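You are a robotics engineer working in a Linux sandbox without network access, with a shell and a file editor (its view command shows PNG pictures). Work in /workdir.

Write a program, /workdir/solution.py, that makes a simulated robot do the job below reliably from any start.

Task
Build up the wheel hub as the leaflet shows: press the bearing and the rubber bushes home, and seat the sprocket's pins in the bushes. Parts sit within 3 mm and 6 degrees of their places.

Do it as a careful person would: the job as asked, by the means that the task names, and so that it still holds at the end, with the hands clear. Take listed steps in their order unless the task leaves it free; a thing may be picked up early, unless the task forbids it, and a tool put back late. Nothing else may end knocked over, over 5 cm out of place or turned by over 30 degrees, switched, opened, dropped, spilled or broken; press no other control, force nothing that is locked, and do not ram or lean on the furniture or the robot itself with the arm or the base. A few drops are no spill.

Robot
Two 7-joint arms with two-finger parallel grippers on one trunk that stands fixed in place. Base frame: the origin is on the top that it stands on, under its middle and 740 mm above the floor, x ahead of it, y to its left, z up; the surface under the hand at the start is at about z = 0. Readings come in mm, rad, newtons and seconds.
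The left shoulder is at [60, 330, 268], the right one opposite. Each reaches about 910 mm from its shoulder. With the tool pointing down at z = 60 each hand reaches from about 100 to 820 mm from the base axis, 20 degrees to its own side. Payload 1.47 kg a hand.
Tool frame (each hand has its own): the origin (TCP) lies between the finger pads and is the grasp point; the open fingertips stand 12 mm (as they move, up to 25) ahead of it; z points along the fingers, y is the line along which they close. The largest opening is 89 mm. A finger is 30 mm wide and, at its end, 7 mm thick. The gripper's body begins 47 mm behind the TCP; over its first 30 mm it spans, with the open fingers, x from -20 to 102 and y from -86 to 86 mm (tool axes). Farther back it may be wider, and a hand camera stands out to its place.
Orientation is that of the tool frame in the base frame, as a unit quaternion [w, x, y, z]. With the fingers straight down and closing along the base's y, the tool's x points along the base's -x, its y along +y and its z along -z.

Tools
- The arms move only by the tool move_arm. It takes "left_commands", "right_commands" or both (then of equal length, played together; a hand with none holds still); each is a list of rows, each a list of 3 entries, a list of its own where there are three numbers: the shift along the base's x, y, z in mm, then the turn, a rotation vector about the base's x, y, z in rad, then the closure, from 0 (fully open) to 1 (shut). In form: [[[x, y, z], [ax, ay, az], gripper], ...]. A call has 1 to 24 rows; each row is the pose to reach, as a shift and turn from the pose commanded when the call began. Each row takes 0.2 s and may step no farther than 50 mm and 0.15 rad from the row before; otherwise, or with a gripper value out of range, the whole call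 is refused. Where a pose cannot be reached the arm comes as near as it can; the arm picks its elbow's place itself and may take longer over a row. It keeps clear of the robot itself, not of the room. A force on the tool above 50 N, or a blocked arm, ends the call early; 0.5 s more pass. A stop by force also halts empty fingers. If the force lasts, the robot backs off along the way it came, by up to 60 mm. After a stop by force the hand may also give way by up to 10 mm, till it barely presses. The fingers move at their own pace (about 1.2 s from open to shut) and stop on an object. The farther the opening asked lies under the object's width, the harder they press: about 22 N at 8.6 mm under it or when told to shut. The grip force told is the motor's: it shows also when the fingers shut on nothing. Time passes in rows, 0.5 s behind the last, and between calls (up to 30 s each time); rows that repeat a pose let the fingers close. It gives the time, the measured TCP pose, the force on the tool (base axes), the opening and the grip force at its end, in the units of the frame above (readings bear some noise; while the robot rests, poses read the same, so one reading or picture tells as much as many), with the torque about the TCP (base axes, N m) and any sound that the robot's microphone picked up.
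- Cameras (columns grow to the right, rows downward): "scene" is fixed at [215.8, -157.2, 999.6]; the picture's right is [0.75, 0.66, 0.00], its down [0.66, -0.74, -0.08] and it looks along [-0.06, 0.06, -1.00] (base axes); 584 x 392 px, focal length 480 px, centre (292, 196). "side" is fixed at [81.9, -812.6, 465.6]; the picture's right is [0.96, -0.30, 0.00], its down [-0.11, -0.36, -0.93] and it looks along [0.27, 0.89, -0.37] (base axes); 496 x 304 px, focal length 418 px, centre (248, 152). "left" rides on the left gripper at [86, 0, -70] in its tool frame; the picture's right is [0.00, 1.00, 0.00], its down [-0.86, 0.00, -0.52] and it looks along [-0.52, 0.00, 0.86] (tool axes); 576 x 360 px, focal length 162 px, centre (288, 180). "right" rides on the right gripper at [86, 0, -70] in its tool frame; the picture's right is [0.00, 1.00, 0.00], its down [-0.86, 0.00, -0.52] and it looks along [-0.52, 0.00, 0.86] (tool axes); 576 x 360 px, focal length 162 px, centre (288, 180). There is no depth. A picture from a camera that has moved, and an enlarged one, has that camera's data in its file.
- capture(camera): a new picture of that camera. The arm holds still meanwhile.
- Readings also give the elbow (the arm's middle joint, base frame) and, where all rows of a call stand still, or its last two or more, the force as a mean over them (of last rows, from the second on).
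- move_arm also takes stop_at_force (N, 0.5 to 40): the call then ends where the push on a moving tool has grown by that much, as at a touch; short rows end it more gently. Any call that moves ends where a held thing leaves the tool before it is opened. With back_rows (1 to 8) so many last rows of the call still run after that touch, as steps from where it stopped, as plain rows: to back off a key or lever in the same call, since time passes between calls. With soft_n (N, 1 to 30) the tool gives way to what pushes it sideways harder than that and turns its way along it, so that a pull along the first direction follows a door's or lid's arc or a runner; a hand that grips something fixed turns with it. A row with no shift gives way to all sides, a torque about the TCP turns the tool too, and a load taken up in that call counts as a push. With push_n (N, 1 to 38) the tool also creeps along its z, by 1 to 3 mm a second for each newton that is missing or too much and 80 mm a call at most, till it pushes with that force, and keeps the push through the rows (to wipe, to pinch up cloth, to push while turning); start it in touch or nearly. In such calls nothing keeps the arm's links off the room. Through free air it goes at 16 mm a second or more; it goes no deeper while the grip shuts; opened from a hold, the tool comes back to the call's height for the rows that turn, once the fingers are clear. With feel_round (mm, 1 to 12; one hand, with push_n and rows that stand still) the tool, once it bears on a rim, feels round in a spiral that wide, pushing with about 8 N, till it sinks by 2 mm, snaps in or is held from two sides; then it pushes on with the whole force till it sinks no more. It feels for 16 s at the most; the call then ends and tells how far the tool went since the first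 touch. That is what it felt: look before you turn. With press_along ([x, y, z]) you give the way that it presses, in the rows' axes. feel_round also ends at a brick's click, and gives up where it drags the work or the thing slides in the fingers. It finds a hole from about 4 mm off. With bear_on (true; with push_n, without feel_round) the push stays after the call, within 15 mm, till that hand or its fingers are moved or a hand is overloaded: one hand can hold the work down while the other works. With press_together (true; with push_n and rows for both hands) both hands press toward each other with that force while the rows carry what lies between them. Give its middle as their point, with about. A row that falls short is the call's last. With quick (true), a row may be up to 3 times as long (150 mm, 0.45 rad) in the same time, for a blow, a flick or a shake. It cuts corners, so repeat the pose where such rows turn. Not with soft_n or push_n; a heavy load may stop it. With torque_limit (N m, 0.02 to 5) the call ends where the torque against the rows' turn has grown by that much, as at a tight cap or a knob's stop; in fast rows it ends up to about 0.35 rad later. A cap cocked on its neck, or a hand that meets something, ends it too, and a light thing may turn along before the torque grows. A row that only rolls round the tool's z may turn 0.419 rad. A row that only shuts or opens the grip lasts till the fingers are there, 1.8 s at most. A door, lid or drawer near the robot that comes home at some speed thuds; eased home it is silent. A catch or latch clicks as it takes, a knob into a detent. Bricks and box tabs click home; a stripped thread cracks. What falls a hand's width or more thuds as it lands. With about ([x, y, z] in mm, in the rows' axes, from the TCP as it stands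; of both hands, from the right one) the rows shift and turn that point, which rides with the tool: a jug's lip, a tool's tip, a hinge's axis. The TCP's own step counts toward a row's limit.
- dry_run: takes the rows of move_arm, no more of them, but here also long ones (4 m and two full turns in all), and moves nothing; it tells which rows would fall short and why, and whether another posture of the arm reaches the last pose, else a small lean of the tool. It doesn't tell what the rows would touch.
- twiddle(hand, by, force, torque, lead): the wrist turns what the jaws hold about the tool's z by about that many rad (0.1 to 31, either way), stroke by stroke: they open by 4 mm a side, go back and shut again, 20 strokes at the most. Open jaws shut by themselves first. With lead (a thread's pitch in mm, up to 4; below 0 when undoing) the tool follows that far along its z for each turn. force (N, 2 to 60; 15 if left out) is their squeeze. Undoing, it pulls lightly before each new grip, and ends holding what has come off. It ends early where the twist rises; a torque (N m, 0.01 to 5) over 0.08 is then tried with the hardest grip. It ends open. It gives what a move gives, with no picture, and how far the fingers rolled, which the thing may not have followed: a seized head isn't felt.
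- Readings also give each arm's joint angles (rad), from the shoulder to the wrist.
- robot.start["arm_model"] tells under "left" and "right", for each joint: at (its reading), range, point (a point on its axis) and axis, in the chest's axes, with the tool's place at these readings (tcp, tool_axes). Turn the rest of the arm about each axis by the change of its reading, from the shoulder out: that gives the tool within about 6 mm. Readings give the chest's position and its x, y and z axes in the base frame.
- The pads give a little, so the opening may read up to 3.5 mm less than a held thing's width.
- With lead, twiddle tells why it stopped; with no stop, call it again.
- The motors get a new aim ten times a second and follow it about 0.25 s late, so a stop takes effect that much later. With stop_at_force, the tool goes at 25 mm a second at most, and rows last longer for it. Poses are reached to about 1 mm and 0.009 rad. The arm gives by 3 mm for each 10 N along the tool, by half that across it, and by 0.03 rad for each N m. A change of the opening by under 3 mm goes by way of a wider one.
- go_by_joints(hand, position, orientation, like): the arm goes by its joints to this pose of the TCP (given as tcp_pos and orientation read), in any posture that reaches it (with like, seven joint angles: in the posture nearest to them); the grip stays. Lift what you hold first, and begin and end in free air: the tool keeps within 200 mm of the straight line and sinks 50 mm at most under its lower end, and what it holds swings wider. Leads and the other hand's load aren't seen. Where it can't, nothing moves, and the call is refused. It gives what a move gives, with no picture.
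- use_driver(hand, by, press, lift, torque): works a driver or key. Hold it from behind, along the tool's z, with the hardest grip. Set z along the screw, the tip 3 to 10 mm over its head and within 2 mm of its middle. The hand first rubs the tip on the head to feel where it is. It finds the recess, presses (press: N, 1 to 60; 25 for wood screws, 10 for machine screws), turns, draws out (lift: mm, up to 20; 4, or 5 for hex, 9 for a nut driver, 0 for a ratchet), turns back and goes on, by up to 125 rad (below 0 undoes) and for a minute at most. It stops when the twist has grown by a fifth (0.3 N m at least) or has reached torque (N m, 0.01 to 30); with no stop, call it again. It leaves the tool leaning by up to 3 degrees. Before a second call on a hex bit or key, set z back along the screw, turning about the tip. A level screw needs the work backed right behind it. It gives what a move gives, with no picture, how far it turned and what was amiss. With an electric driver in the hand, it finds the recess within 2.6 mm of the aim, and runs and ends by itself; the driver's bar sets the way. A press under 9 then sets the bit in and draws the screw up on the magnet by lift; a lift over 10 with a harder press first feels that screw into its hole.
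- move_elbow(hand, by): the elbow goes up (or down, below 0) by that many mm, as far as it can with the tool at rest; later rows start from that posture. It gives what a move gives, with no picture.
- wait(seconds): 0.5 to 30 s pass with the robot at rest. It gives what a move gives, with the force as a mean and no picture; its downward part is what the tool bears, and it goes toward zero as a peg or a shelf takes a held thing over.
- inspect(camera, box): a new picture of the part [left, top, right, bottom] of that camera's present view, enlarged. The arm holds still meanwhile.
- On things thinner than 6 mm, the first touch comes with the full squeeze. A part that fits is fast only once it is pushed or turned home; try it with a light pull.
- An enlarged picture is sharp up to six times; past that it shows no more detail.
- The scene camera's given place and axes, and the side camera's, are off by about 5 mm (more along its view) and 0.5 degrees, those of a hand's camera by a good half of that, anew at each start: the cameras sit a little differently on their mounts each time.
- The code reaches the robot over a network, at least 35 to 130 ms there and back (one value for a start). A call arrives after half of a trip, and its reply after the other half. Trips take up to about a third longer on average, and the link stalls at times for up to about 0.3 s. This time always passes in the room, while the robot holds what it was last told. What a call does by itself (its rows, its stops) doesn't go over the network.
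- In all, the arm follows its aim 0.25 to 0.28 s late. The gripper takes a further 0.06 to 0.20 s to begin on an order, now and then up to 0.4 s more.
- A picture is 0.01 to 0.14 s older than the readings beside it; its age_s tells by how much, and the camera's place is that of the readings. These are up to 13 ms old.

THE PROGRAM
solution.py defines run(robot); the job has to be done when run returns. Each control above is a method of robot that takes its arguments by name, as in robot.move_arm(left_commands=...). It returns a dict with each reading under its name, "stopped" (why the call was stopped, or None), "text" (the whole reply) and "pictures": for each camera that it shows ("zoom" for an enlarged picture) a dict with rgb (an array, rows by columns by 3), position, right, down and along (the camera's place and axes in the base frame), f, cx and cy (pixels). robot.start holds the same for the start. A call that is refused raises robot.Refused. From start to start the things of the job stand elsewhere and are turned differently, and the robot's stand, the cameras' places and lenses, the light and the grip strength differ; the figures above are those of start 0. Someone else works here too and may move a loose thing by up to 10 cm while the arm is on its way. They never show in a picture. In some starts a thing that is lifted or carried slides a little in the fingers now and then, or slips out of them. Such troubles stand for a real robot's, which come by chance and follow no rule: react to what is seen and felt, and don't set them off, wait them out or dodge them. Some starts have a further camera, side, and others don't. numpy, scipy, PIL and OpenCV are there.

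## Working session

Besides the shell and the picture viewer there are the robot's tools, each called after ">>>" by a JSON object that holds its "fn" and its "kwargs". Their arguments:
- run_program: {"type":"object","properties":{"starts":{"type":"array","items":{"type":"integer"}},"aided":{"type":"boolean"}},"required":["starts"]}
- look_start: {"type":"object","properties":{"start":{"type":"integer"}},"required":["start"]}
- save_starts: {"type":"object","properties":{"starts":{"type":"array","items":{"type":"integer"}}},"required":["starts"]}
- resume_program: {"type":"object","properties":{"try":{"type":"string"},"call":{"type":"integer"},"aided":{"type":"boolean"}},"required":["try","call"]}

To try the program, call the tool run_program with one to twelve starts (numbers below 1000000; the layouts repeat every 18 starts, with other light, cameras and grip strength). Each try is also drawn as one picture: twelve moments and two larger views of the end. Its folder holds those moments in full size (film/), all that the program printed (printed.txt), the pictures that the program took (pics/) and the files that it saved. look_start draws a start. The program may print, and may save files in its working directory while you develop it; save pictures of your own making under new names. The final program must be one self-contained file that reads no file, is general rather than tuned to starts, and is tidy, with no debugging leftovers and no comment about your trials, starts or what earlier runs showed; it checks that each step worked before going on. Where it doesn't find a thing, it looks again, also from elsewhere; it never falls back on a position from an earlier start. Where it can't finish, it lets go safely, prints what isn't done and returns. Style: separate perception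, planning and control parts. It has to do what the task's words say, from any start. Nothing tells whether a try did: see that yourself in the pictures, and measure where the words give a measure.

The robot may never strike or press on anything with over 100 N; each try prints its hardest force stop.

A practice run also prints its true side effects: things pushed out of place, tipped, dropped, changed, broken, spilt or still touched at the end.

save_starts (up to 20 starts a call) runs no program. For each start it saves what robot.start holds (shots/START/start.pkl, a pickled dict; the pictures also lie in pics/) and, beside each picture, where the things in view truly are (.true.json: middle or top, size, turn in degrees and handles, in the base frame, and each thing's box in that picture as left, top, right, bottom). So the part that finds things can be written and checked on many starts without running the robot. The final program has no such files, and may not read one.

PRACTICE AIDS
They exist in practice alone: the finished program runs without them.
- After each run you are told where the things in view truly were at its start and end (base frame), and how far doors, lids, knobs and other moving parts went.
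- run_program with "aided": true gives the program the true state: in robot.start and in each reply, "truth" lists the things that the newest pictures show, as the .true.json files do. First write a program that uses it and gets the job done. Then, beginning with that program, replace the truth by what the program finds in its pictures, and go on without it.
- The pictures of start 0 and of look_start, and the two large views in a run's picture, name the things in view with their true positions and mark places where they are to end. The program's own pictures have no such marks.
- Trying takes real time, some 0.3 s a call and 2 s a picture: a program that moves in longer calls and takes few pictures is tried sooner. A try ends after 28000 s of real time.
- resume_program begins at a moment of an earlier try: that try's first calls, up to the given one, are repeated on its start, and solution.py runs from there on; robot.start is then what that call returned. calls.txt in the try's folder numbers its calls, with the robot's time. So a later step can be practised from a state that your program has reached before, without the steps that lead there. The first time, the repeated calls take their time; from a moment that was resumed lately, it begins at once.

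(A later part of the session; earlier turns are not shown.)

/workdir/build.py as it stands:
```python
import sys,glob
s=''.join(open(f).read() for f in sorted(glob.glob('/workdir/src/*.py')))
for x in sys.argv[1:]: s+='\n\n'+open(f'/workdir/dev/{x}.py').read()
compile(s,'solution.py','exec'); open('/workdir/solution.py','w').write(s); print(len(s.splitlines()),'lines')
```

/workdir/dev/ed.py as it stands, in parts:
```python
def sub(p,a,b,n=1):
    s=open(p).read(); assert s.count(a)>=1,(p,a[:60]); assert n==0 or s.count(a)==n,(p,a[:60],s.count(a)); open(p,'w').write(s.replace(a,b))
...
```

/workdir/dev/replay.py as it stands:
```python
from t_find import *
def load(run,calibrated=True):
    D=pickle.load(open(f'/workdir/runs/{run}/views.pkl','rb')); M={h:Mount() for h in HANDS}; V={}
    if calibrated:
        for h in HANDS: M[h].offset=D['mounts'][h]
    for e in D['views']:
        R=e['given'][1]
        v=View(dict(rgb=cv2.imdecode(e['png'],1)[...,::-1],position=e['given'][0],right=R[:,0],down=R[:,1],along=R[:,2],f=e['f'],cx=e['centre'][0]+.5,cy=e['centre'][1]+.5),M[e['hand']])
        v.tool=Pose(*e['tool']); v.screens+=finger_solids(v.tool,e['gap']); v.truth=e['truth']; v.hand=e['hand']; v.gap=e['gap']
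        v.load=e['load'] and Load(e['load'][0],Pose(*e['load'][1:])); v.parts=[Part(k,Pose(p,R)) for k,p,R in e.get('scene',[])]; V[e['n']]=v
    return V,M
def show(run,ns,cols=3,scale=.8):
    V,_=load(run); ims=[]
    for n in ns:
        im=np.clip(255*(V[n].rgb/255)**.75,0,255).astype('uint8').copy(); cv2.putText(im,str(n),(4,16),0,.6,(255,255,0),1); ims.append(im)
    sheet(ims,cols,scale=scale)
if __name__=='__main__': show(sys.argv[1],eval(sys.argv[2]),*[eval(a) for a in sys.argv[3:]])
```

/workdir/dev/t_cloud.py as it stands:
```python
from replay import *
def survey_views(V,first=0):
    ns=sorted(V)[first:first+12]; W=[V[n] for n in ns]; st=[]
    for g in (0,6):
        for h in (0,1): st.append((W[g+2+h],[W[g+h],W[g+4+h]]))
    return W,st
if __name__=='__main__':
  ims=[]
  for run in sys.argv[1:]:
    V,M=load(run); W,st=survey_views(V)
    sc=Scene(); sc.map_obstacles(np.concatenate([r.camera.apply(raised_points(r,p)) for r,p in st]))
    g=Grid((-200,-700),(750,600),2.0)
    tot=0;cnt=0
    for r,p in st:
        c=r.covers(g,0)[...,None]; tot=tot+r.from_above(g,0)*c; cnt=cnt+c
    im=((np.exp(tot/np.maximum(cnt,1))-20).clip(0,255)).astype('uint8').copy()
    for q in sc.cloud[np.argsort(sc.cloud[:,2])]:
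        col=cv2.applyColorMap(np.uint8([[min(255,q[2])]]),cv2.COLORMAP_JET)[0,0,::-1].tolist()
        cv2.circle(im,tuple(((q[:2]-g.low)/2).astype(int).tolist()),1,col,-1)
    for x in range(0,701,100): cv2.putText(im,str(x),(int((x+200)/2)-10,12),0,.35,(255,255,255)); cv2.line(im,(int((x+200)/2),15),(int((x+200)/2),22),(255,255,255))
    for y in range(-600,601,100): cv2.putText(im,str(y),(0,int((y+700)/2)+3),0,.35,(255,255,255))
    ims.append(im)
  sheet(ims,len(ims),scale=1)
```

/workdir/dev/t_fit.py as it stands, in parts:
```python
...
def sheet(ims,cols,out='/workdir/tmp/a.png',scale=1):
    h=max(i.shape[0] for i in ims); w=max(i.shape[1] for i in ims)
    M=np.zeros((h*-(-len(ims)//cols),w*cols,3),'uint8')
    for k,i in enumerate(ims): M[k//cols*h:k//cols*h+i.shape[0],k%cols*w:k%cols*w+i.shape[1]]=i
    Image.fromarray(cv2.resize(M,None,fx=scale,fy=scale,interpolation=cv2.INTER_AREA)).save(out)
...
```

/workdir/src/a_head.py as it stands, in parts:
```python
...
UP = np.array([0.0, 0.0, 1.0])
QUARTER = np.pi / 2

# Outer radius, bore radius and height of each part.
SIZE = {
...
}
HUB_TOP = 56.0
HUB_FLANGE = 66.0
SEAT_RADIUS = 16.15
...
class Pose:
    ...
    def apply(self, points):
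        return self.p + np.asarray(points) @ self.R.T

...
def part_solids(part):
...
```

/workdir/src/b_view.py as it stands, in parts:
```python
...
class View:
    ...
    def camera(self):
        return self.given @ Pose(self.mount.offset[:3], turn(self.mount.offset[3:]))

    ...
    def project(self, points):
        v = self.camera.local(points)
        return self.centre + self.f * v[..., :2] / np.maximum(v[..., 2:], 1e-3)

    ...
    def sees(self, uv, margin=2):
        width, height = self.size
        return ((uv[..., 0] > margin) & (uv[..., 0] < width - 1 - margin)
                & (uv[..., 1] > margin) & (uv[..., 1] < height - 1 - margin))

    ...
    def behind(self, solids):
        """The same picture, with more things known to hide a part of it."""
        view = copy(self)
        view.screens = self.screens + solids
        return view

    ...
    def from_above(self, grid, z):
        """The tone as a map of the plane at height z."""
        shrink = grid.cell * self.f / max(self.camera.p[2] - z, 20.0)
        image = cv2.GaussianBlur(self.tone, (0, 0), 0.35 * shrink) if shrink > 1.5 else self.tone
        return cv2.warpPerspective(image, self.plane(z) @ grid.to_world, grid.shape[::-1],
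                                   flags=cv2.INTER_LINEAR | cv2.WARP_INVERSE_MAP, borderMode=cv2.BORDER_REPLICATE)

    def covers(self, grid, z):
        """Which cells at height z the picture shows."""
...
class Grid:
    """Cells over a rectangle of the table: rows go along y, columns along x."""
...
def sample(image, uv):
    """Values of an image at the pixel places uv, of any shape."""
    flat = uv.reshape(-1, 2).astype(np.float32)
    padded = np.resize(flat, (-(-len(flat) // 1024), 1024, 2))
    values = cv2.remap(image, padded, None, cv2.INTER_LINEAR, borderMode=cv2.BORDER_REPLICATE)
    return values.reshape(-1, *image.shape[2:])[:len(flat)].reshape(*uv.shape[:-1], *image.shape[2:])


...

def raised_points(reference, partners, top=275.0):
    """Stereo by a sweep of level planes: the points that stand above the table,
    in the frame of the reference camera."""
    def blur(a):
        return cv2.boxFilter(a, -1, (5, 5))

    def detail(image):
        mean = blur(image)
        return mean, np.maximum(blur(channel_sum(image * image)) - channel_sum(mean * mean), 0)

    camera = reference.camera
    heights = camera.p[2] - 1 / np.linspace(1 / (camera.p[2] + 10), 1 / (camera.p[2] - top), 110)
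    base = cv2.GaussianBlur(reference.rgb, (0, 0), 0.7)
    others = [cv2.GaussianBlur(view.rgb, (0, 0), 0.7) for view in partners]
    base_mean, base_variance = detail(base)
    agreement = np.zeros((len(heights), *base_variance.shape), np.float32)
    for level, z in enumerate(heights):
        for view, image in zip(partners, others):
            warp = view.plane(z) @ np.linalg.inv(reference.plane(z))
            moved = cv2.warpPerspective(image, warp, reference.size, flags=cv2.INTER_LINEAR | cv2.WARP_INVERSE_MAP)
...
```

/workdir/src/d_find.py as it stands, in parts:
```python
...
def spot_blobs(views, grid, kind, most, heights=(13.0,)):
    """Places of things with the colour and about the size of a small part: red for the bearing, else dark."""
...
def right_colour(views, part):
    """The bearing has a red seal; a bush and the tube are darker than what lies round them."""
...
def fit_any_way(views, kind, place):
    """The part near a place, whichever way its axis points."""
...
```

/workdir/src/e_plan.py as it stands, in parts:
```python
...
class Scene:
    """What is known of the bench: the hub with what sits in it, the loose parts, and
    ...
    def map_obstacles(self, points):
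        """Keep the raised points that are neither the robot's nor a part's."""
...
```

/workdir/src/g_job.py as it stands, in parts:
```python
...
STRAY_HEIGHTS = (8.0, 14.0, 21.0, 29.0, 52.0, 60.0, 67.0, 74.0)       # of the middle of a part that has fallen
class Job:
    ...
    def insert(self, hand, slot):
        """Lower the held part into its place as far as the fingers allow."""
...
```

View /workdir/start0/pics/000_side.png

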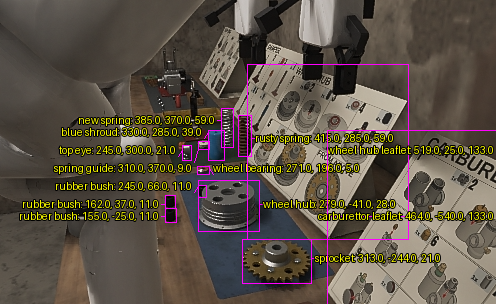

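View /workdir/start0/pics/000_scene.png

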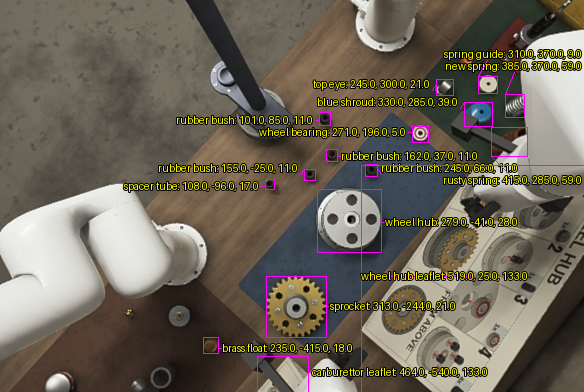

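```bash
cd /workdir && cat dev/ed.py dev/t_find.py | head -60; ls runs; cat > dev/t_unseen.py <<'EOF'
from t_cloud import *
TALLEST=270.0
def unseen(clouds, grid, k=21):
    tops = np.full(grid.shape, TALLEST)
    for view, points in clouds:
        surface = np.zeros(view.size[::-1], np.float32)
        columns, rows = np.clip(view.project(points).round().astype(int), 0, np.array(view.size) - 1).T
        surface[rows, columns] = points[:, 2]
        surface = cv2.dilate(surface, np.ones((k, k), np.uint8))
        for z in np.arange(0, TALLEST, grid.cell):
            uv = view.project(grid.points(z))
            tops = np.where(view.sees(uv) & (sample(surface, uv) < z + 15), np.minimum(tops, z), tops)
    return tops
if __name__=='__main__':
  ims=[]
  for run in sys.argv[1:]:
    V,M=load(run); W,st=survey_views(V)
    clouds=[(r,r.camera.apply(raised_points(r,p))) for r,p in st]
    sc=Scene(); sc.map_obstacles(np.concatenate([p for r,p in clouds]))
    G=Grid((-200,-700),(750,600),15.0); tops=unseen(clouds,G)
    g=Grid((-200,-700),(750,600),2.0)
    tot=0;cnt=0
    for r,p in st:
        c=r.covers(g,0)[...,None]; tot=tot+r.from_above(g,0)*c; cnt=cnt+c
    im=((np.exp(tot/np.maximum(cnt,1))-20).clip(0,255)).astype('uint8').copy()
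    for q,t in zip(G.points().reshape(-1,3),tops.ravel()):
        if t>0:
            col=cv2.applyColorMap(np.uint8([[min(255,t*255/270)]]),cv2.COLORMAP_JET)[0,0,::-1].tolist()
            cv2.circle(im,tuple(((q[:2]-g.low)/2).astype(int).tolist()),2,col,-1)
    for t in W[0].truth+W[1].truth+W[6].truth+W[7].truth:
        if 'leaflet' in t['name'] or 'damper' in t['name']:
            c=np.array(t['centre'][:2]); s=np.array(t['size'][:2]); a=np.radians(t['yaw']); R=np.array([[np.cos(a),-np.sin(a)],[np.sin(a),np.cos(a)]])
            cv2.polylines(im,[(((c+np.array([[-1,-1],[1,-1],[1,1],[-1,1]])*s/2@R.T)-g.low)/2).astype(np.int32)],True,(255,255,255),1)
    for x in range(0,701,100): cv2.putText(im,str(x),(int((x+200)/2)-10,12),0,.35,(255,255,255))
    for y in range(-600,601,100): cv2.putText(im,str(y),(0,int((y+700)/2)+3),0,.35,(255,255,255))
    ims.append(im)
  sheet(ims,len(ims),scale=1)
EOF
python3 build.py >/dev/null; time python3 dev/t_unseen.py 014_start0 014_start8 011_start6
```

```text
def sub(p,a,b,n=1):
    s=open(p).read(); assert s.count(a)>=1,(p,a[:60]); assert n==0 or s.count(a)==n,(p,a[:60],s.count(a)); open(p,'w').write(s.replace(a,b))
def between(p,a,b,new):
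    s=open(p).read(); i=s.index(a); j=s.index(b,i) if b else len(s); open(p,'w').write(s[:i]+new+s[j:])
A,B,C,D,P,F,G=[f'/workdir/src/{n}.py' for n in 'a_head b_view c_fit d_find e_plan f_arms g_job'.split()]
from t_fit import *
NAME={'wheel hub':'hub','spacer tube':'tube','wheel bearing':'bearing','rubber bush':'bush','sprocket':'sprocket'}
def report(p,T):
    c=[t for t in T if t['name'] in NAME]; t=min(c,key=lambda t:apart(t['centre'],p.p)); d=apart(t['centre'],p.p)
    dy=np.degrees(wrap(p.pose.yaw-np.radians(t['yaw']+45),QUARTER)) if p.kind in HOLES else 0
    return f"{p.kind}:{p.score:.2f} "+(f"e{d:.1f}"+(f" y{dy:.1f}" if dy else '')+('' if NAME[t['name']]==p.kind else ' WRONGKIND') if d<15 else f"FALSE@{p.p[:2].round()}")
if __name__=='__main__':
  for s in (5,7,10,13,16,17):
    L=pickle.load(open(f'runs/007_start{s}/log.pkl','rb')); T=L[0]['truth0']
    for e in L: T=T+[t for t in e['truth'] if t not in T]
    M={h:Mount() for h in HANDS}
    V=[View(e['pic'],M[e['name']]) for e in L]
    g=Grid((-80,-500),(520,380),2.0); t0=time.time()
    big=[find_flat(V,g,k) for k in('hub','sprocket','bearing')]; t1=time.time()
    print(s,[report(p,T) if p else None for p in big],round(t1-t0,1))
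    D=find_dark(V,g,[p for p in big if p]); print('   ',[report(p,T) for p in D],round(time.time()-t1,1))
002_start0
003_start0
004_start0
005_start0
006_start0
007_start10
007_start13
007_start16
007_start17
007_start5
007_start7
008_start0
008_start7
009_start0
009_start7
010_start7
011_start1
011_start2
011_start3
011_start4
011_start5
011_start6
012_start0
013_start0
013_start8
014_start0
014_start8
real	0m41.436s
user	0m41.833s
sys	0m2.902s
```

View /workdir/tmp/a.png

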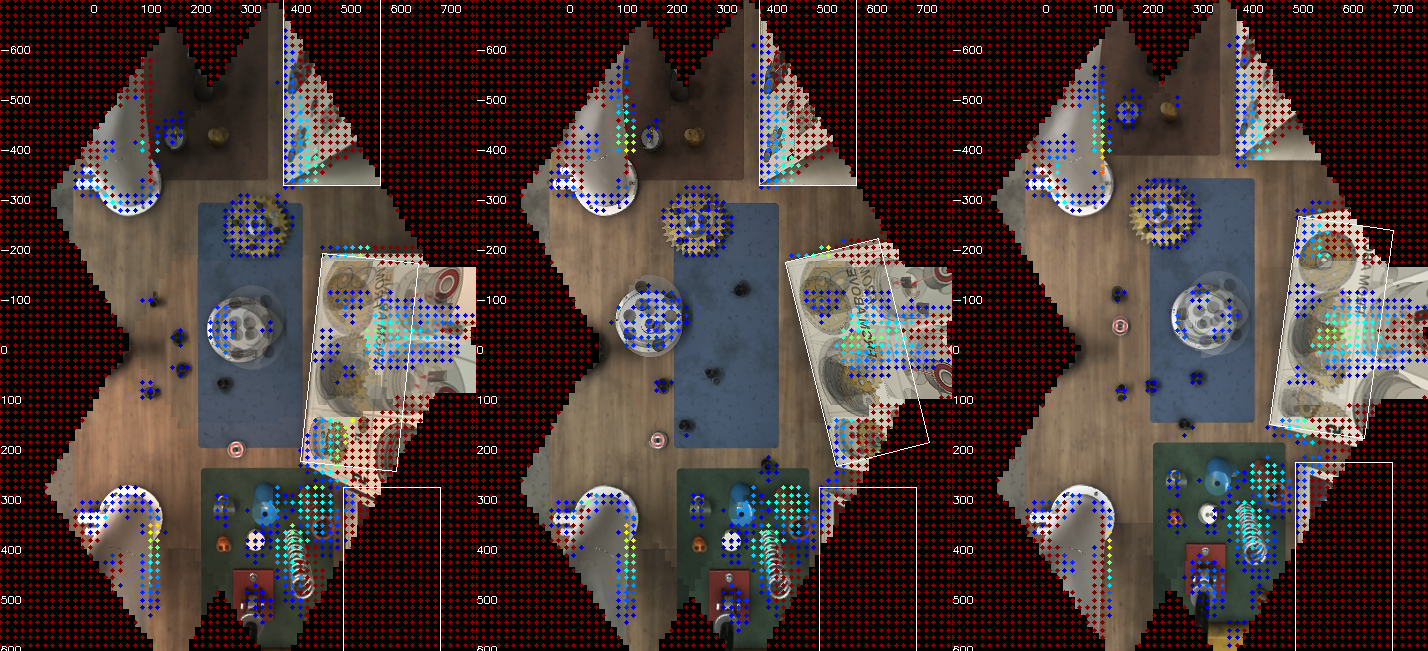

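```bash
cd /workdir && python3 - <<'EOF'
import re
s=open('dev/t_unseen.py').read()
i=s.index('def unseen'); j=s.index("if __name__")
s=s[:i]+'''def unseen(clouds, grid, k=25):
    tops, nearest = np.full(grid.shape, TALLEST), np.full(grid.shape, np.inf)
    for view, points in clouds:
        surface = np.zeros(view.size[::-1], np.float32)
        columns, rows = np.clip(view.project(points).round().astype(int), 0, np.array(view.size) - 1).T
        surface[rows, columns] = points[:, 2]
        surface = cv2.dilate(surface, np.ones((k, k), np.uint8))
        own = np.full(grid.shape, TALLEST)
        for z in np.arange(0, TALLEST, grid.cell)[::-1]:
            uv = view.project(grid.points(z))
            own[view.sees(uv) & (sample(surface, uv) < z + 25)] = z
        distance = np.where(view.sees(uv), np.linalg.norm(grid.points() - view.camera.p, axis=-1), np.inf)
        tops, nearest = np.where(distance < nearest, own, tops), np.minimum(distance, nearest)
    return tops
'''+s[j:]
s=s.replace("Grid((-200,-700),(750,600),15.0)","Grid((170,-700),(750,600),15.0)")
open('dev/t_unseen.py','w').write(s)
EOF
python3 dev/t_unseen.py 014_start0 014_start8 011_start6
```

```text
(no output)
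```

View /workdir/tmp/a.png

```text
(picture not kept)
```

```bash
cd /workdir && cp -r src src_v3 && cp dev/ed.py /tmp/ed.py && cat > /tmp/e1.py <<'EOF'
from ed import *
sub(A,"HUB_TOP = 56.0\n","HUB_TOP = 56.0\n",1)
sub(A,"QUARTER = np.pi / 2\n","QUARTER = np.pi / 2\nTALLEST = 275.0         # nothing on the bench stands higher\n")
sub(B,"def raised_points(reference, partners, top=275.0):","def raised_points(reference, partners):")
sub(B,"1 / (camera.p[2] - top), 110)","1 / (camera.p[2] - TALLEST), 110)")
s=open(B).read()
s+='''

def unseen_space(clouds, grid):
    """Points that fill what the nearest picture doesn't show to be free: the space
    beyond its edges and behind the tall things in it. clouds: (view, its raised points)."""
    levels = np.arange(0, TALLEST, grid.cell)
    tops, nearest = np.full(grid.shape, TALLEST), np.full(grid.shape, np.inf)
    for view, points in clouds:
        surface = np.zeros(view.size[::-1], np.float32)
        columns, rows = np.clip(view.project(points).round().astype(int), 0, np.array(view.size) - 1).T
        surface[rows, columns] = points[:, 2]
        surface = cv2.dilate(surface, np.ones((25, 25), np.uint8))
        lowest_free = np.full(grid.shape, TALLEST)
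        for z in levels[::-1]:
            uv = view.project(grid.points(z))
            lowest_free[view.sees(uv) & (sample(surface, uv) < z + 25)] = z
        distance = np.where(view.sees(uv), np.linalg.norm(grid.points() - view.camera.p, axis=-1), np.inf)
        tops, nearest = np.where(distance < nearest, lowest_free, tops), np.minimum(distance, nearest)
    return np.concatenate([grid.points(z)[tops >= max(z, 100)] for z in levels])
'''
open(B,'w').write(s)
EOF
python3 /tmp/e1.py; grep -n "find_strays\|examine\|gather\|TESTDROP\|Setback\|Dropped" runs/014_start0/trace.txt | cut -c1-150 | head -70
```

```text
3:    gather tube
89:      examine tube [106.9 -95.7  17. ]
105:        find_strays tube [8.0, 14.0, 21.0, 29.0, 52.0, 60.0, 67.0, 74.0]
123:        find_strays tube [8.0, 14.0, 21.0, 29.0, 52.0, 60.0, 67.0, 74.0]
125:      !! Setback("the tube isn't where it was")
126:    !! Setback("the tube isn't where it was")
127:  !! Setback("the tube isn't where it was")
145:      TESTDROP tube [109.9 -27.3  67.2] hubdist 170
146:      !! Dropped('test drop of tube at z67, 170 from hub')
147:    !! Dropped('test drop of tube at z67, 170 from hub')
148:  !! Dropped('test drop of tube at z67, 170 from hub')
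151:    gather tube
312:      TESTDROP bush [110.6  87.7  59.9] hubdist 212
313:      !! Dropped('test drop of bush at z60, 212 from hub')
314:    !! Dropped('test drop of bush at z60, 212 from hub')
315:  !! Dropped('test drop of bush at z60, 212 from hub')
318:    gather bush
431:      TESTDROP bush [244.7  66.8  61.1] hubdist 114
432:      !! Dropped('test drop of bush at z61, 114 from hub')
433:    !! Dropped('test drop of bush at z61, 114 from hub')
434:  !! Dropped('test drop of bush at z61, 114 from hub')
437:    gather bush
467:      find_strays bush [14.0] 14
469:      examine bush [263.9  70.7  11.2]
486:        find_strays bush [8.0, 14.0, 21.0, 29.0, 52.0, 60.0, 67.0, 74.0]
488:      examine bush [278.2 -42.1  28. ]
507:        find_strays bush [8.0, 14.0, 21.0, 29.0, 52.0, 60.0, 67.0, 74.0]
509:      examine bush [514.5 369.7  25.4]
525:        find_strays bush [8.0, 14.0, 21.0, 29.0, 52.0, 60.0, 67.0, 74.0]
532:            !! Setback('the left arm fell short')
533:          !! Setback('the left arm fell short')
534:        !! Setback('the left arm fell short')
535:      !! Setback('the left arm fell short')
536:    !! Setback('the left arm fell short')
537:  !! Setback('the left arm fell short')
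540:    gather bush
570:      find_strays bush [14.0] 14
572:      examine bush [278.6 -41.8  28. ]
605:  !! Setback("the bush isn't home")
608:    gather bush
639:      find_strays bush [14.0] 14
641:      examine bush [ 543.9 -451.4   13.1]
648:            !! Setback('the right arm was stopped on its way')
649:          !! Setback('the right arm was stopped on its way')
650:        !! Setback('the right arm was stopped on its way')
651:      !! Setback('the right arm was stopped on its way')
652:    !! Setback('the right arm was stopped on its way')
653:  !! Setback('the right arm was stopped on its way')
656:    gather bush
686:      find_strays bush [14.0] 14
688:      examine bush [278.5 -41.3  28. ]
722:  !! Setback("the bush isn't home")
725:    gather bush
755:      find_strays bush [14.0] 14
757:      examine bush [ 354.6 -285.     8.2]
774:        find_strays bush [8.0, 14.0, 21.0, 29.0, 52.0, 60.0, 67.0, 74.0]
776:      examine bush [278.4 -41.5  28. ]
807:  !! Setback("the bush isn't home")
810:    gather bush
840:      find_strays bush [14.0] 14
842:      examine bush [278.2 -41.8  28. ]
874:  !! Setback("the bush isn't home")
877:    gather bush
907:      find_strays bush [14.0] 14
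909:      examine bush [ 404.5 -500.6   24.7]
926:        find_strays bush [8.0, 14.0, 21.0, 29.0, 52.0, 60.0, 67.0, 74.0]
943:        find_strays bush [8.0, 14.0, 21.0, 29.0, 52.0, 60.0, 67.0, 74.0]
945:      examine bush [278.  -41.8  28. ]
984:  !! Setback("the bush isn't home")
```

```bash
cd /workdir && sed -n '74,124p;466,508p;586,605p' runs/014_start0/trace.txt | grep -v "^ *#.* t[0-9]\|route\|travel" | cut -c1-420
```

```text
          see_hub right
            #45 inspect right [184, 85, 382, 209]
            -> View <hub [282.1 -46.6  28. ] lean0.0 yaw41.4 s0.95 true[279.0, -41.0, 28.0] tilt0 yaw41> cpu0.1
          -> None [-0.4  2.1  9.3] [0.2 0.1 0.1] <hub [279.2 -41.4  28. ] lean0.0 yaw41.4 s0.96 true[279.0, -41.0, 28.0] tilt0 yaw41> cpu0.6
        -> 12 views [<bearing [271.4 196.1   5. ] lean0.0 yaw0.0 s0.89 true[271.0, 196.0, 5.0] tilt0>, <sprocket [ 312.3 -244.3   21. ] lean0.0 yaw55.3 s0.86 true[313.0, -244.0, 21.0] tilt0 yaw55>, <bush [161.9  36.8  11. ] lean0.0 yaw0.0 s0.86 true[162.0, 37.0, 11.0] tilt0>, <bush [154.6 -24.8  11. ] lean0.0 yaw0.0 s0.83 true[155.0, -25.0, 11.0] tilt0>, <bush [244.2  66.1  11. ] lean0.0 yaw0.0 s0.83 true[245.0, 66.0
    pick <tube [106.9 -95.7  17. ] lean0.0 yaw0.0 s0.66 true[108.0, -96.0, 17.0] tilt0> <tube [0. 0. 1.] lean0.0 yaw0.0 s0.00 true[108.0, -96.0, 17.0] tilt0>
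      first_in_reach
        -> Way(0.2 right Aim([106.9 -95.7  46.7] -30 0) 40)  cpu0.0
      #48 inspect right [240, 144, 336, 204]
      confirm View <tube [106.9 -95.7  17. ] lean0.0 yaw0.0 s0.66 true[110.0, -28.0, 17.0] tilt0>
      examine tube [106.9 -95.7  17. ]
        look_round [106.9 -95.7  17. ] 140
          #51 inspect right [158, 42, 421, 207]
          #53 inspect right [161, 50, 413, 207]
          #55 inspect right [156, 42, 421, 208]
          -> 3 views  cpu1.2
        find_strays tube [8.0, 14.0, 21.0, 29.0, 52.0, 60.0, 67.0, 74.0]
          -> [<tube [110.1 -27.6  16.7] lean1.0 yaw29.8 s0.84 true[110.0, -28.0, 17.0] tilt0>, <tube [161.4 -11.3  70.1] lean45.1 yaw90.0 s0.58 true[110.0, -28.0, 17.0] tilt0>, <tube [161.   24.8  27. ] lean58.5 yaw0.1 s0.35 true[110.0, -28.0, 17.0] tilt0>, <tube [125.5 -45.4  56.3] lean9.9 yaw60.0 s0.27 true[110.0, -28.0, 17.0] tilt0>]  cpu2.2
        look_round [110.1 -27.6  16.7] 140
          #58 inspect right [161, 48, 414, 206]
          #60 inspect right [162, 49, 415, 207]
          #63 inspect right [158, 46, 419, 209]
          -> 3 views  cpu1.1
        find_strays tube [8.0, 14.0, 21.0, 29.0, 52.0, 60.0, 67.0, 74.0]
          -> [<tube [110.2 -27.6  16.7] lean0.5 yaw90.0 s0.83 true[110.0, -28.0, 17.0] tilt0>, <tube [90.8 49.  62.7] lean29.6 yaw60.0 s0.52 true[110.0, -28.0, 17.0] tilt0>, <tube [157.   31.4  28.4] lean43.3 yaw45.0 s0.25 true[110.0, -28.0, 17.0] tilt0>]  cpu5.8
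        -> 12 views [<sprocket [ 311.9 -244.4   21. ] lean0.0 yaw55.3 s0.90 true[313.0, -244.0, 21.0] tilt0 yaw55>, <bush [154.2 -25.   11. ] lean0.0 yaw0.0 s0.86 true[155.0, -25.0, 11.0] tilt0>, <bush [161.3  36.4  11. ] lean0.0 yaw0.0 s0.85 true[162.0, 37.0, 11.0] tilt0>, <hub [278.2 -42.1  28. ] lean0.0 yaw41.1 s0.89 true[279.0, -41.0, 28.0] tilt0 yaw41>, <tube [278.2 -42.1  29. ] lean0.0 yaw41.1 s0.00 true[279.0,
      find_strays bush [14.0] 14
        -> [<bush [263.9  70.7  11.2] lean88.3 yaw28.3 s0.76 true[265.0, 71.0, 10.0] tilt90>, <bush [514.5 369.7  25.4] lean88.3 yaw89.7 s0.45 true[265.0, 71.0, 10.0] tilt90>, <bush [514.1 336.9  26.3] lean74.6 yaw90.0 s0.43 true[265.0, 71.0, 10.0] tilt90>, <bush [513.5 300.   27. ] lean82.7 yaw3.2 s0.40 true[265.0, 71.0, 10.0] tilt90>, <bush [ -91.6 -377.7   17.3] lean70.0 yaw89.6 s0.27 true[155.0, -25.0, 11.0] tilt
      examine bush [263.9  70.7  11.2]
        look_round [263.9  70.7  11.2] 140
          #254 inspect left [153, 44, 416, 208]
          #256 inspect left [156, 43, 419, 208]
          #258 inspect left [155, 44, 418, 208]
          -> 3 views  cpu1.2
        find_strays bush [8.0, 14.0, 21.0, 29.0, 52.0, 60.0, 67.0, 74.0]
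          -> [<bush [194.6 -12.1  50.9] lean67.3 yaw18.0 s0.54 true[155.0, -25.0, 11.0] tilt0>, <bush [250.   -8.6  56.1] lean83.5 yaw51.5 s0.46 true[251.0, -67.0, 51.0] tilt0>]  cpu3.1
      examine bush [278.2 -42.1  28. ]
        look_round [278.2 -42.1  28. ] 140
          #261 inspect left [160, 47, 414, 205]
          #263 inspect left [155, 43, 418, 208]
          #265 inspect left [162, 49, 414, 207]
          -> 3 views  cpu1.2
        fit_seated <bush [304.1 -70.3  51. ] lean0.0 yaw41.1 s0.00 true[251.0, -67.0, 51.0] tilt0>
        fit_seated <bush [307.8 -16.6  51. ] lean0.0 yaw41.1 s0.00 true[251.0, -67.0, 51.0] tilt0>
        fit_seated <bush [254.2 -13.   51. ] lean0.0 yaw41.1 s0.00 true[251.0, -67.0, 51.0] tilt0>
        find_strays bush [8.0, 14.0, 21.0, 29.0, 52.0, 60.0, 67.0, 74.0]
          -> []  cpu4.8
          #307 inspect right [157, 46, 418, 210]
          -> 3 views  cpu0.8
        fit_seated <bush [304.4 -70.2  51. ] lean0.0 yaw41.4 s0.00 true[251.0, -67.0, 51.0] tilt0>
        fit_seated <bush [307.8 -16.5  51. ] lean0.0 yaw41.4 s0.00 true[251.0, -67.0, 51.0] tilt0>
        fit_seated <bush [254.1 -13.2  51. ] lean0.0 yaw41.4 s0.00 true[251.0, -67.0, 51.0] tilt0>
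          -> <bush [254.1 -13.1  47.9] lean0.0 yaw41.4 s0.58 true[251.0, -67.0, 51.0] tilt0>  cpu0.2
  press_home <bush [ -0. -38.  23.] lean0.0 yaw0.0 s0.00 true[155.0, -25.0, 11.0] tilt0>
    first_in_reach
      -> Way(0.2 right Aim([254.1 -13.2  86.5] -45 0) 0)  cpu0.0
    -> False  cpu0.6
  !! Setback("the bush isn't home")
```

```bash
cd /workdir && python3 dev/replay.py 014_start0 "[254,256,258,303,305,307]" 3 .8
```

```text
(no output)
```

View /workdir/tmp/a.png

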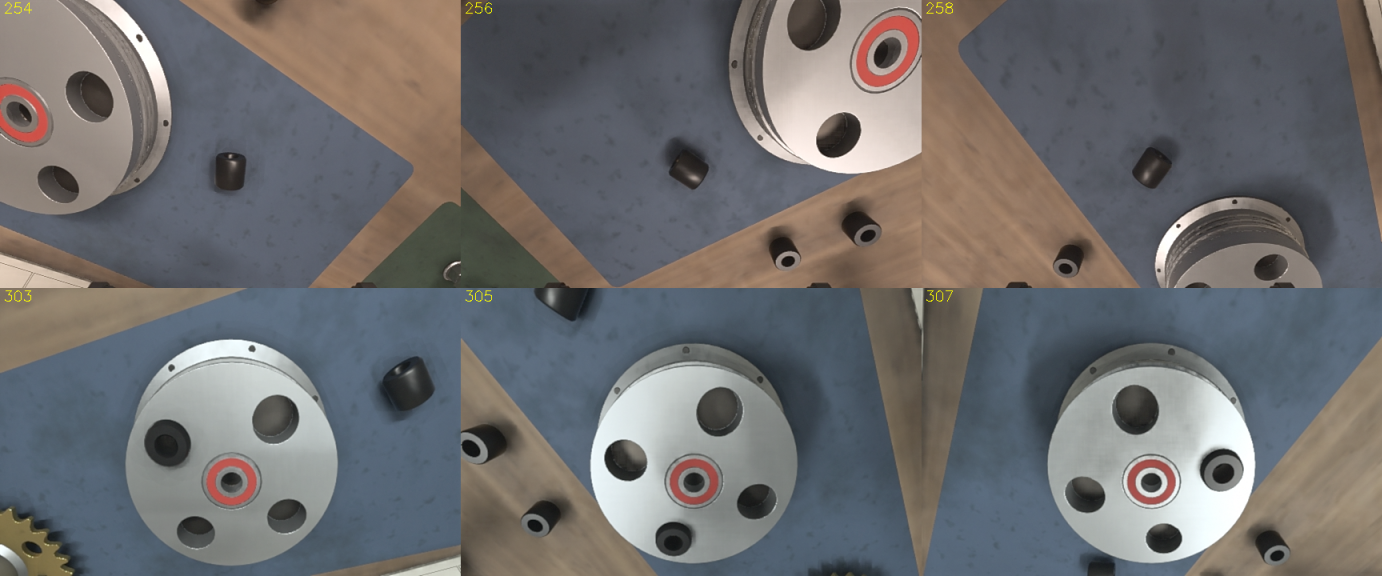

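```bash
cd /workdir && cat > /tmp/t1.py <<'EOF'
import sys; sys.path.insert(0,'/workdir/dev')
from replay import *
np.set_printoptions(precision=1,suppress=True)
V,M=load('014_start0'); W=[V[n] for n in (254,256,258)]
others=W[0].parts; print([(p.kind,p.p.round()) for p in others])
solids=[s for o in others for s in part_solids(o)]; W2=[v.behind(solids) for v in W]
place=np.array([263.9,70.7,11.2]); g=Grid(place-110,place+110,1.5)
for b in spot_blobs(W2,g,'bush',14,STRAY_HEIGHTS):
    p=fit_any_way(W2,'bush',b); print(b, p and (p.p,round(p.score,2),right_colour(W2,p)))
p=fit_any_way(W2,'bush',place); print(p.p,p.score,right_colour(W2,p))
EOF
cd /workdir && python3 /tmp/t1.py
```

```text
[('sprocket', array([ 312., -244.,   21.])), ('bush', array([154., -25.,  11.])), ('bush', array([161.,  36.,  11.])), ('hub', array([278., -42.,  28.])), ('tube', array([278., -42.,  29.])), ('bearing', array([278., -42.,  51.])), ('bush', array([250., -67.,  51.]))]
[254.4 -12.3  60. ] (array([250.1,  -8.5,  56. ]), 0.46, True)
[177.9 -16.8  29. ] None
[170.4  38.7   8. ] None
[195.9  -9.3  52. ] (array([194.5, -12.1,  50.9]), 0.54, True)
[305.4 -15.3  60. ] (array([309.7, -17. ,  48.5]), 0.38, False)
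[153.9  64.2  67. ] None
[270.9  71.7   8. ] (array([265.1,  71.4,   9.5]), 0.79, True)
[276.9 -39.3  67. ] (array([280.8, -35.8,  67.2]), 0.59, True)
[210.9  35.7  67. ] (array([209.6,  41. ,  64.5]), 0.21, True)
[324.9 179.7  67. ] None
[264.9 179.7  74. ] None
[212.4 179.7  74. ] (array([214.2, 183.2,  74.3]), 0.59, True)
[282.9  13.2  29. ] (array([275.6,  16. ,  33.9]), 0.37, True)
[294.9 179.7  67. ] (array([290.2, 176.2,  78.7]), 0.36, False)
[265.1  71.4   9.5] 0.7877878715143543 True
```

```bash
cd /workdir && sed -n '202,213p' runs/014_start8/trace.txt | cut -c1-260; echo ....; sed -n '1040,1100p' runs/014_start8/trace.txt | cut -c1-230 | grep -v route | head -60
```

```text
        #115 dry right hand would fall short: row 1 (row 1: the arm would meet the other arm; short by 19.0 mm and 0.0 rad; another posture of the arm reaches the last pose)
        #116 dry right hand would fall short: row 1 (row 1: the arm would meet the other arm; short by 19.0 mm and 0.0 rad; another posture of the arm reaches the last pose)
        #117 dry right hand would fall short: row 1 (row 1: the arm would meet the other arm; short by 19.0 mm and 0.0 rad; another posture of the arm reaches the last pose)
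        #118 dry right hand would fall short: row 1 (row 1: the arm would meet the other arm; short by 19.0 mm and 0.0 rad; another posture of the arm reaches the last pose)
        #119 dry right hand would fall short: row 1 (row 1: the arm would meet the other arm; short by 19.0 mm and 0.0 rad; another posture of the arm reaches the last pose)
        #120 dry right hand would fall short: row 1 (row 1: the arm would meet the other arm; short by 19.0 mm and 0.0 rad; another posture of the arm reaches the last pose)
        #121 dry right hand would fall short: row 1 (row 1: the arm would meet the other arm; short by 19.0 mm and 0.0 rad; another posture of the arm reaches the last pose)
        #122 dry right hand would fall short: row 1 (row 1: the arm would meet the other arm; short by 19.0 mm and 0.0 rad; another posture of the arm reaches the last pose)
        #123 dry right hand would fall short: row 1 (row 1: the arm would meet the other arm; short by 19.0 mm and 0.0 rad; another posture of the arm reaches the last pose)
        #124 dry right hand would fall short: row 1 (row 1: the arm would meet the other arm; short by 19.0 mm and 0.0 rad; another posture of the arm reaches the last pose)
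        #125 dry right hand would fall short: row 1 (row 1: the arm would meet the other arm; short by 19.0 mm and 0.0 rad; another posture of the arm reaches the last pose)
        #126 dry right hand would fall short: row 1 (row 1: the arm would meet the other arm; short by 19.0 mm and 0.0 rad; another posture of the arm reaches the last pose)
....
    !! Dropped('test drop of sprocket at z111, 159 from hub')
  !! Dropped('test drop of sprocket at z111, 159 from hub')
do_step 6
  bring sprocket 6
    gather sprocket
      survey
        #569 t1005.9 6  l [ 210.6 -150.2  339.6] F[ 1.  -0.5  0.5] gap0.0 j7 -0.2 el551,1.3 
        #570 t1010.8 22  l [431.7 202.9 370.4] F[ 0.6  0.  -0.5] gap89.0 j7 -2.4 el563,0.4 r [ 429.2 -272.5  369.3] F[1.  0.4 0.5] gap88.8 j7 0.3 el536,1.8 
        #571 t1011.7 move_elbow {'hand': 'left', 'by': 150} [-0.096, -0.3, 0.351, 1.92, 0.099, 1.506, -2.382] [20.5, 306.7, 562.8] [431.7, 202.9, 370.4] None
        #572 t1012.7 move_elbow {'hand': 'right', 'by': 150} [-2.185, -0.312, 2.049, 1.417, -2.862, -1.58, 0.412] [160.9, -264.2, 541.2] [429.1, -272.7, 369.5] None
        #573 t1014.1 4  l [430.  202.3 370.2] F[-0.2 -1.1  0.8] gap89.0 j7 -2.4 el562,0.4 r [ 430.2 -273.4  370.4] F[-0.2  0.4 -0.4] gap88.8 j7 0.4 el541,2.0 
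        #574 inspect left [136, 0, 440, 190]
        #575 inspect right [136, 0, 440, 190]
        #576 t1016.0 5  l [378.9 205.1 369.4] F[-0.7 -0.7  0.6] gap89.0 j7 -2.4 el551,0.3 r [ 379.3 -273.3  369.9] F[-0.8 -0.7  0.2] gap88.8 j7 0.6 el560,1.6 
        #577 inspect left [136, 0, 440, 190]
        #578 inspect right [136, 0, 440, 190]
        #579 t1017.7 5  l [379.8 251.9 370.1] F[-0.5  0.2 -0.3] gap89.0 j7 -2.5 el545,0.3 r [ 379.5 -323.1  369.9] F[-0.6  0.8 -0.9] gap88.8 j7 0.5 el562,1.4 
        #580 inspect left [136, 0, 440, 190]
        #581 inspect right [136, 0, 440, 190]
        #582 t1020.4 10  l [120.  202.  368.8] F[ 0.6 -0.4 -1.5] gap89.0 j7 -2.3 el398,0.3 r [ 118.8 -230.6  370.4] F[ 0.1  0.  -0.1] gap88.8 j7 1.0 el511,0.3 
        #583 t1021.8 move_elbow {'hand': 'left', 'by': 150} [0.658, -1.154, 0.161, 2.395, 0.157, 1.892, -1.848] [-139.5, 473.7, 435.7] [120.7, 202.3, 368.3] None
        #584 t1022.8 move_elbow {'hand': 'right', 'by': 150} [0.44, -0.745, 0.215, 2.238, -2.997, -1.635, 1.134] [-91.0, -388.9, 519.3] [117.7, -230.0, 370.5] None
        #585 t1024.2 4  l [119.4 202.5 370.5] F[ 0.1 -0.3  0.3] gap89.0 j7 -1.8 el436,0.2 r [ 120.7 -233.8  369.6] F[-0.5 -0.4 -0.2] gap88.8 j7 1.1 el518,0.2 
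        #586 inspect left [136, 0, 440, 190]
        #587 inspect right [136, 0, 440, 190]
        #588 t1025.8 5  l [169.7 203.3 371.9] F[0.5 0.5 0.1] gap89.0 j7 -1.9 el461,0.1 r [ 169.3 -234.1  370.4] F[-0.4  0.3  0.2] gap88.8 j7 1.0 el540,0.1 
        #589 inspect left [136, 0, 440, 190]
        #590 inspect right [136, 0, 440, 190]
        #591 t1027.5 5  l [168.6 253.6 370.5] F[ 0.   0.4 -0.3] gap89.0 j7 -2.0 el437,-0.0 r [ 170.8 -284.2  369.8] F[ 0.1  0.5 -0.2] gap88.8 j7 0.7 el526,0.1 
        #592 inspect left [136, 0, 440, 190]
        #593 inspect right [136, 0, 440, 190]
        locate_hub
          -> True  cpu3.7
        -> 12 views [<sprocket [ 263.7 -241.4   21. ] lean0.0 yaw83.3 s0.92 true[264.0, -242.0, 21.0] tilt0 yaw83>, <hub [144.2 -61.7  28. ] lean0.0 yaw67.5 s0.85 true[145.0, -61.0, 28.0] tilt0 yaw67>, <tube [144.2 -61.7  29. ] le
    pick <sprocket [ 263.7 -241.4   21. ] lean0.0 yaw83.3 s0.92 true[264.0, -242.0, 21.0] tilt0 yaw83> <sprocket [ 0.  0. 40.] lean0.0 yaw0.0 s0.00 true[264.0, -242.0, 21.0] tilt0 yaw83>
      first_in_reach
        #594 t1059.2 22  l [260.7 588.7 358.8] F[ 0.3  0.1 -0.1] gap89.0 j7 -0.8 el534,-0.5 
        #595 t1060.2 move_elbow {'hand': 'left', 'by': 150} [-0.323, -0.567, -0.419, 2.129, -0.218, 1.539, -0.878] [-56.9, 309.9, 542.5] [260.7, 588.8, 359.3] None
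        #596 dry right hand would fall short: row 4 (row 4: joint 5, 6 at its end (1 is at the shoulder); short by 26.0 mm and 0.454 rad; another posture of the arm reaches the last pose)
        #597 dry right hand would fall short: row 4 (row 4: joint 5, 6 at its end (1 is at the shoulder); short by 30.0 mm and 0.611 rad; another posture of the arm reaches the last pose)
        #598 dry right hand would fall short: row 4 (row 4: joint 5, 6 at its end (1 is at the shoulder); short by 19.0 mm and 0.279 rad; another posture of the arm reaches the last pose)
        #599 dry right hand would fall short: row 4, 5 (row 4: joint 5, 6 at its end (1 is at the shoulder); short by 12.0 mm and 0.279 rad; another posture of the arm reaches the last pose)
        #600 dry right hand would fall short: row 3 (row 3: joint 5, 6 at its end (1 is at the shoulder); short by 10.0 mm and 0.14 rad; another posture of the arm reaches the last pose)
        #601 dry right hand would fall short: row 4, 5, 6 (row 4: joint 5, 6 at its end (1 is at the shoulder); short by 16.0 mm and 0.384 rad; another posture of the arm reaches the last pose)
        -> Way(2.5 right Aim([ 264.3 -238.9   53.6] 75 20) 62)  cpu0.0
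      travel right Aim([ 268.8 -222.4  100.6] 75 20) 62.0
        #603 t1065.3 21  r [ 266.2 -223.2  102.1] F[-0.1  0.3 -0.3] gap62.1 j7 1.9 el493,1.7 
      #604 inspect right [193, 84, 387, 205]
      confirm View <sprocket [ 263.7 -241.4   21. ] lean0.0 yaw83.3 s0.92 true[264.0, -242.0, 21.0] tilt0 yaw83>
        -> <sprocket [ 263.9 -241.5   21. ] lean0.0 yaw83.2 s0.84 true[264.0, -242.0, 21.0] tilt0 yaw83>  cpu0.1
      #605 t1066.8 4  r [ 267.3 -227.4   85.5] F[-0.7  0.5  0.3] gap62.1 j7 1.8 el488,1.7 
      #606 t1069.4 10 {'stop_at_force': 6} r [ 266.5 -237.    53.9] F[-0.2  0.2  0.4] gap62.1 j7 1.8 el480,1.8 
      #607 t1070.5 3  r [ 265.3 -239.3   53.7] F[ 0.4  0.4 -0.1] gap62.1 j7 1.8 el482,1.8 
      #608 t1072.1 2  r [ 264.8 -238.8   53.6] F[-0.6  0.1  0.5] gap40.8 j7 1.8 el482,1.8 
      #609 t1073.5 4  r [ 269.5 -222.7  100.1] F[ 0.9  0.4 -4.6] gap40.8 j7 1.9 el491,1.7 
    hover right <sprocket [ 0.  0. 40.] lean0.0 yaw0.0 s0.00 true[264.0, -242.0, 21.0] tilt0 yaw83>
      first_in_reach
        -> Way(1.4 right Aim([145.4 -59.5 100.7] 59 20) 52)  cpu0.0
      travel right Aim([ 116.9 -107.7  143.7] 59 20)
```

```bash
cd /workdir && sed -n '176,201p;214,222p' runs/014_start8/trace.txt | cut -c1-200 | grep -v "route\|inspect"; echo ...; grep -n "^ *#.* r \[" runs/014_start8/trace.txt | awk -F'el' '{split($NF,a,","); j=a[2]+0; if ((j-p)>0.7||(p-j)>0.7) print substr($0,1,170); p=j}' | head -40
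```

```text
    let_go right
      #104 t175.8 2  r [144.8 -60.9  82.3] F[ 0.6 -0.2  0.5] gap30.0 j7 -0.3 el520,1.0 
      #105 t176.9 3  r [145.5 -60.9 122.6] F[ 0.  -0.1 -0.4] gap30.0 j7 -0.3 el506,0.9 
    sits right <tube [0. 0. 1.] lean0.0 yaw0.0 s0.00 true[144.0, -62.0, 50.0] tilt1>
      fit_seated <tube [144.9 -61.5  29. ] lean0.0 yaw67.5 s0.00 true[144.0, -62.0, 29.0] tilt0>
        -> <tube [145.  -60.8  32.6] lean0.0 yaw67.5 s0.74 true[144.0, -62.0, 29.0] tilt0>  cpu0.1
      -> True  cpu0.1
do_step 1
  bring bearing 1
    pick <bearing [164.2 177.4   5. ] lean0.0 yaw0.0 s0.93 true[164.0, 177.0, 5.0] tilt0> <bearing [ 0.  0. 23.] lean0.0 yaw0.0 s0.00 true[164.0, 177.0, 5.0] tilt0>
      first_in_reach
        -> Way(2.8 right Aim([164.2 177.4  28.8] 0 0) 54)  cpu0.0
      travel right Aim([164.2 177.4  78.8] 0 0) 53.8
        #108 t181.6 14  r [165.3 176.6  78.2] F[-1.1  0.1  0.4] gap54.0 j7 0.8 el471,2.0 
      confirm View <bearing [164.2 177.4   5. ] lean0.0 yaw0.0 s0.93 true[164.0, 177.0, 5.0] tilt0>
        -> <bearing [164.  177.5   5. ] lean0.0 yaw0.0 s0.85 true[164.0, 177.0, 5.0] tilt0>  cpu0.0
      #110 t183.1 4  r [163.5 177.3  64.4] F[0.6 0.2 0.7] gap54.0 j7 0.8 el473,2.1 
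      #111 t185.6 10 {'stop_at_force': 6} r [163.5 177.5  28.3] F[ 0.1 -0.2  0.2] gap54.0 j7 0.8 el460,2.2 
      #112 t186.8 3  r [164.  178.4  29.3] F[-0.2 -0.6  0.2] gap54.0 j7 0.8 el462,2.2 
      #113 t188.4 2  r [163.9 178.5  29.2] F[ 0.  -0.3  0.8] gap31.1 j7 0.8 el462,2.2 
      #114 t189.7 4  r [164.6 177.3  78.6] F[ 0.1 -0.5 -0.7] gap31.1 j7 0.9 el482,2.1 
    hover right <bearing [ 0.  0. 23.] lean0.0 yaw0.0 s0.00 true[164.0, 177.0, 5.0] tilt0>
      first_in_reach
      -> False  cpu0.2
    set_aside right
      put_down right
        first_in_reach
          -> Way(0.4 right Aim([280.   75.   29.3] 30 -0) 48)  cpu0.0
        travel right Aim([280.   75.   54.3] 30 -0)
          #128 t194.4 11  r [278.7  75.2  54.2] F[-0.1  0.5 -0.8] gap31.1 j7 0.1 el513,2.1 
        #129 t196.4 7 {'stop_at_force': 4} r [279.2  74.9  33.7] F[ 0.   0.4 -0.6] gap31.1 j7 0.0 el506,2.2 
...
62:            #39 t60.4 22  r [167.7 -83.2 359.9] F[-0.2 -0.1  0.4] gap88.9 j7 -2.2 el513,0.4 
106:        #57 t102.6 22  l [432.3 199.4 368.7] F[-0.2 -0.4 -0.2] gap88.6 j7 -2.2 el562,-0.3 r [ 410.5 -236.   366.7] F[ 0.1  0.1 -0.2] gap88.3 j7 -2.1 el556,0.2 
141:        #85 t152.5 22  r [270.   45.4  97.9] F[0.5 0.2 0.1] gap39.9 j7 0.2 el550,1.2 
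191:        #108 t181.6 14  r [165.3 176.6  78.2] F[-1.1  0.1  0.4] gap54.0 j7 0.8 el471,2.0 
676:            #380 t613.9 20  r [ 546.  -471.2  248.3] F[-1.   0.4 -0.1] gap88.9 j7 -1.3 el468,1.7 stopped in row 16 (right hand): the force on the tool passed its limi
781:        #438 t742.2 10  l [150.5 284.6 400.2] F[ 0.  -0.4  0.2] gap89.0 j7 -2.3 el427,0.0 r [ 149.5 -313.4  399.5] F[-0.1 -0.6 -0.9] gap88.9 j7 -1.8 el404,3.0 
942:          #521 t933.1 19  r [333.5 -50.3  50.8] F[ 0.7 -0.2 -0.3] gap20.5 j7 -0.8 el410,0.7 
951:        #527 t946.0 15  r [ 258.2 -589.1  362.4] F[-0.2 -1.2 -0.3] gap37.8 j7 1.9 el563,1.6 
1059:        #582 t1020.4 10  l [120.  202.  368.8] F[ 0.6 -0.4 -1.5] gap89.0 j7 -2.3 el398,0.3 r [ 118.8 -230.6  370.4] F[ 0.1  0.  -0.1] gap88.8 j7 1.0 el511,0.3 
1087:        #603 t1065.3 21  r [ 266.2 -223.2  102.1] F[-0.1  0.3 -0.3] gap62.1 j7 1.9 el493,1.7 
```

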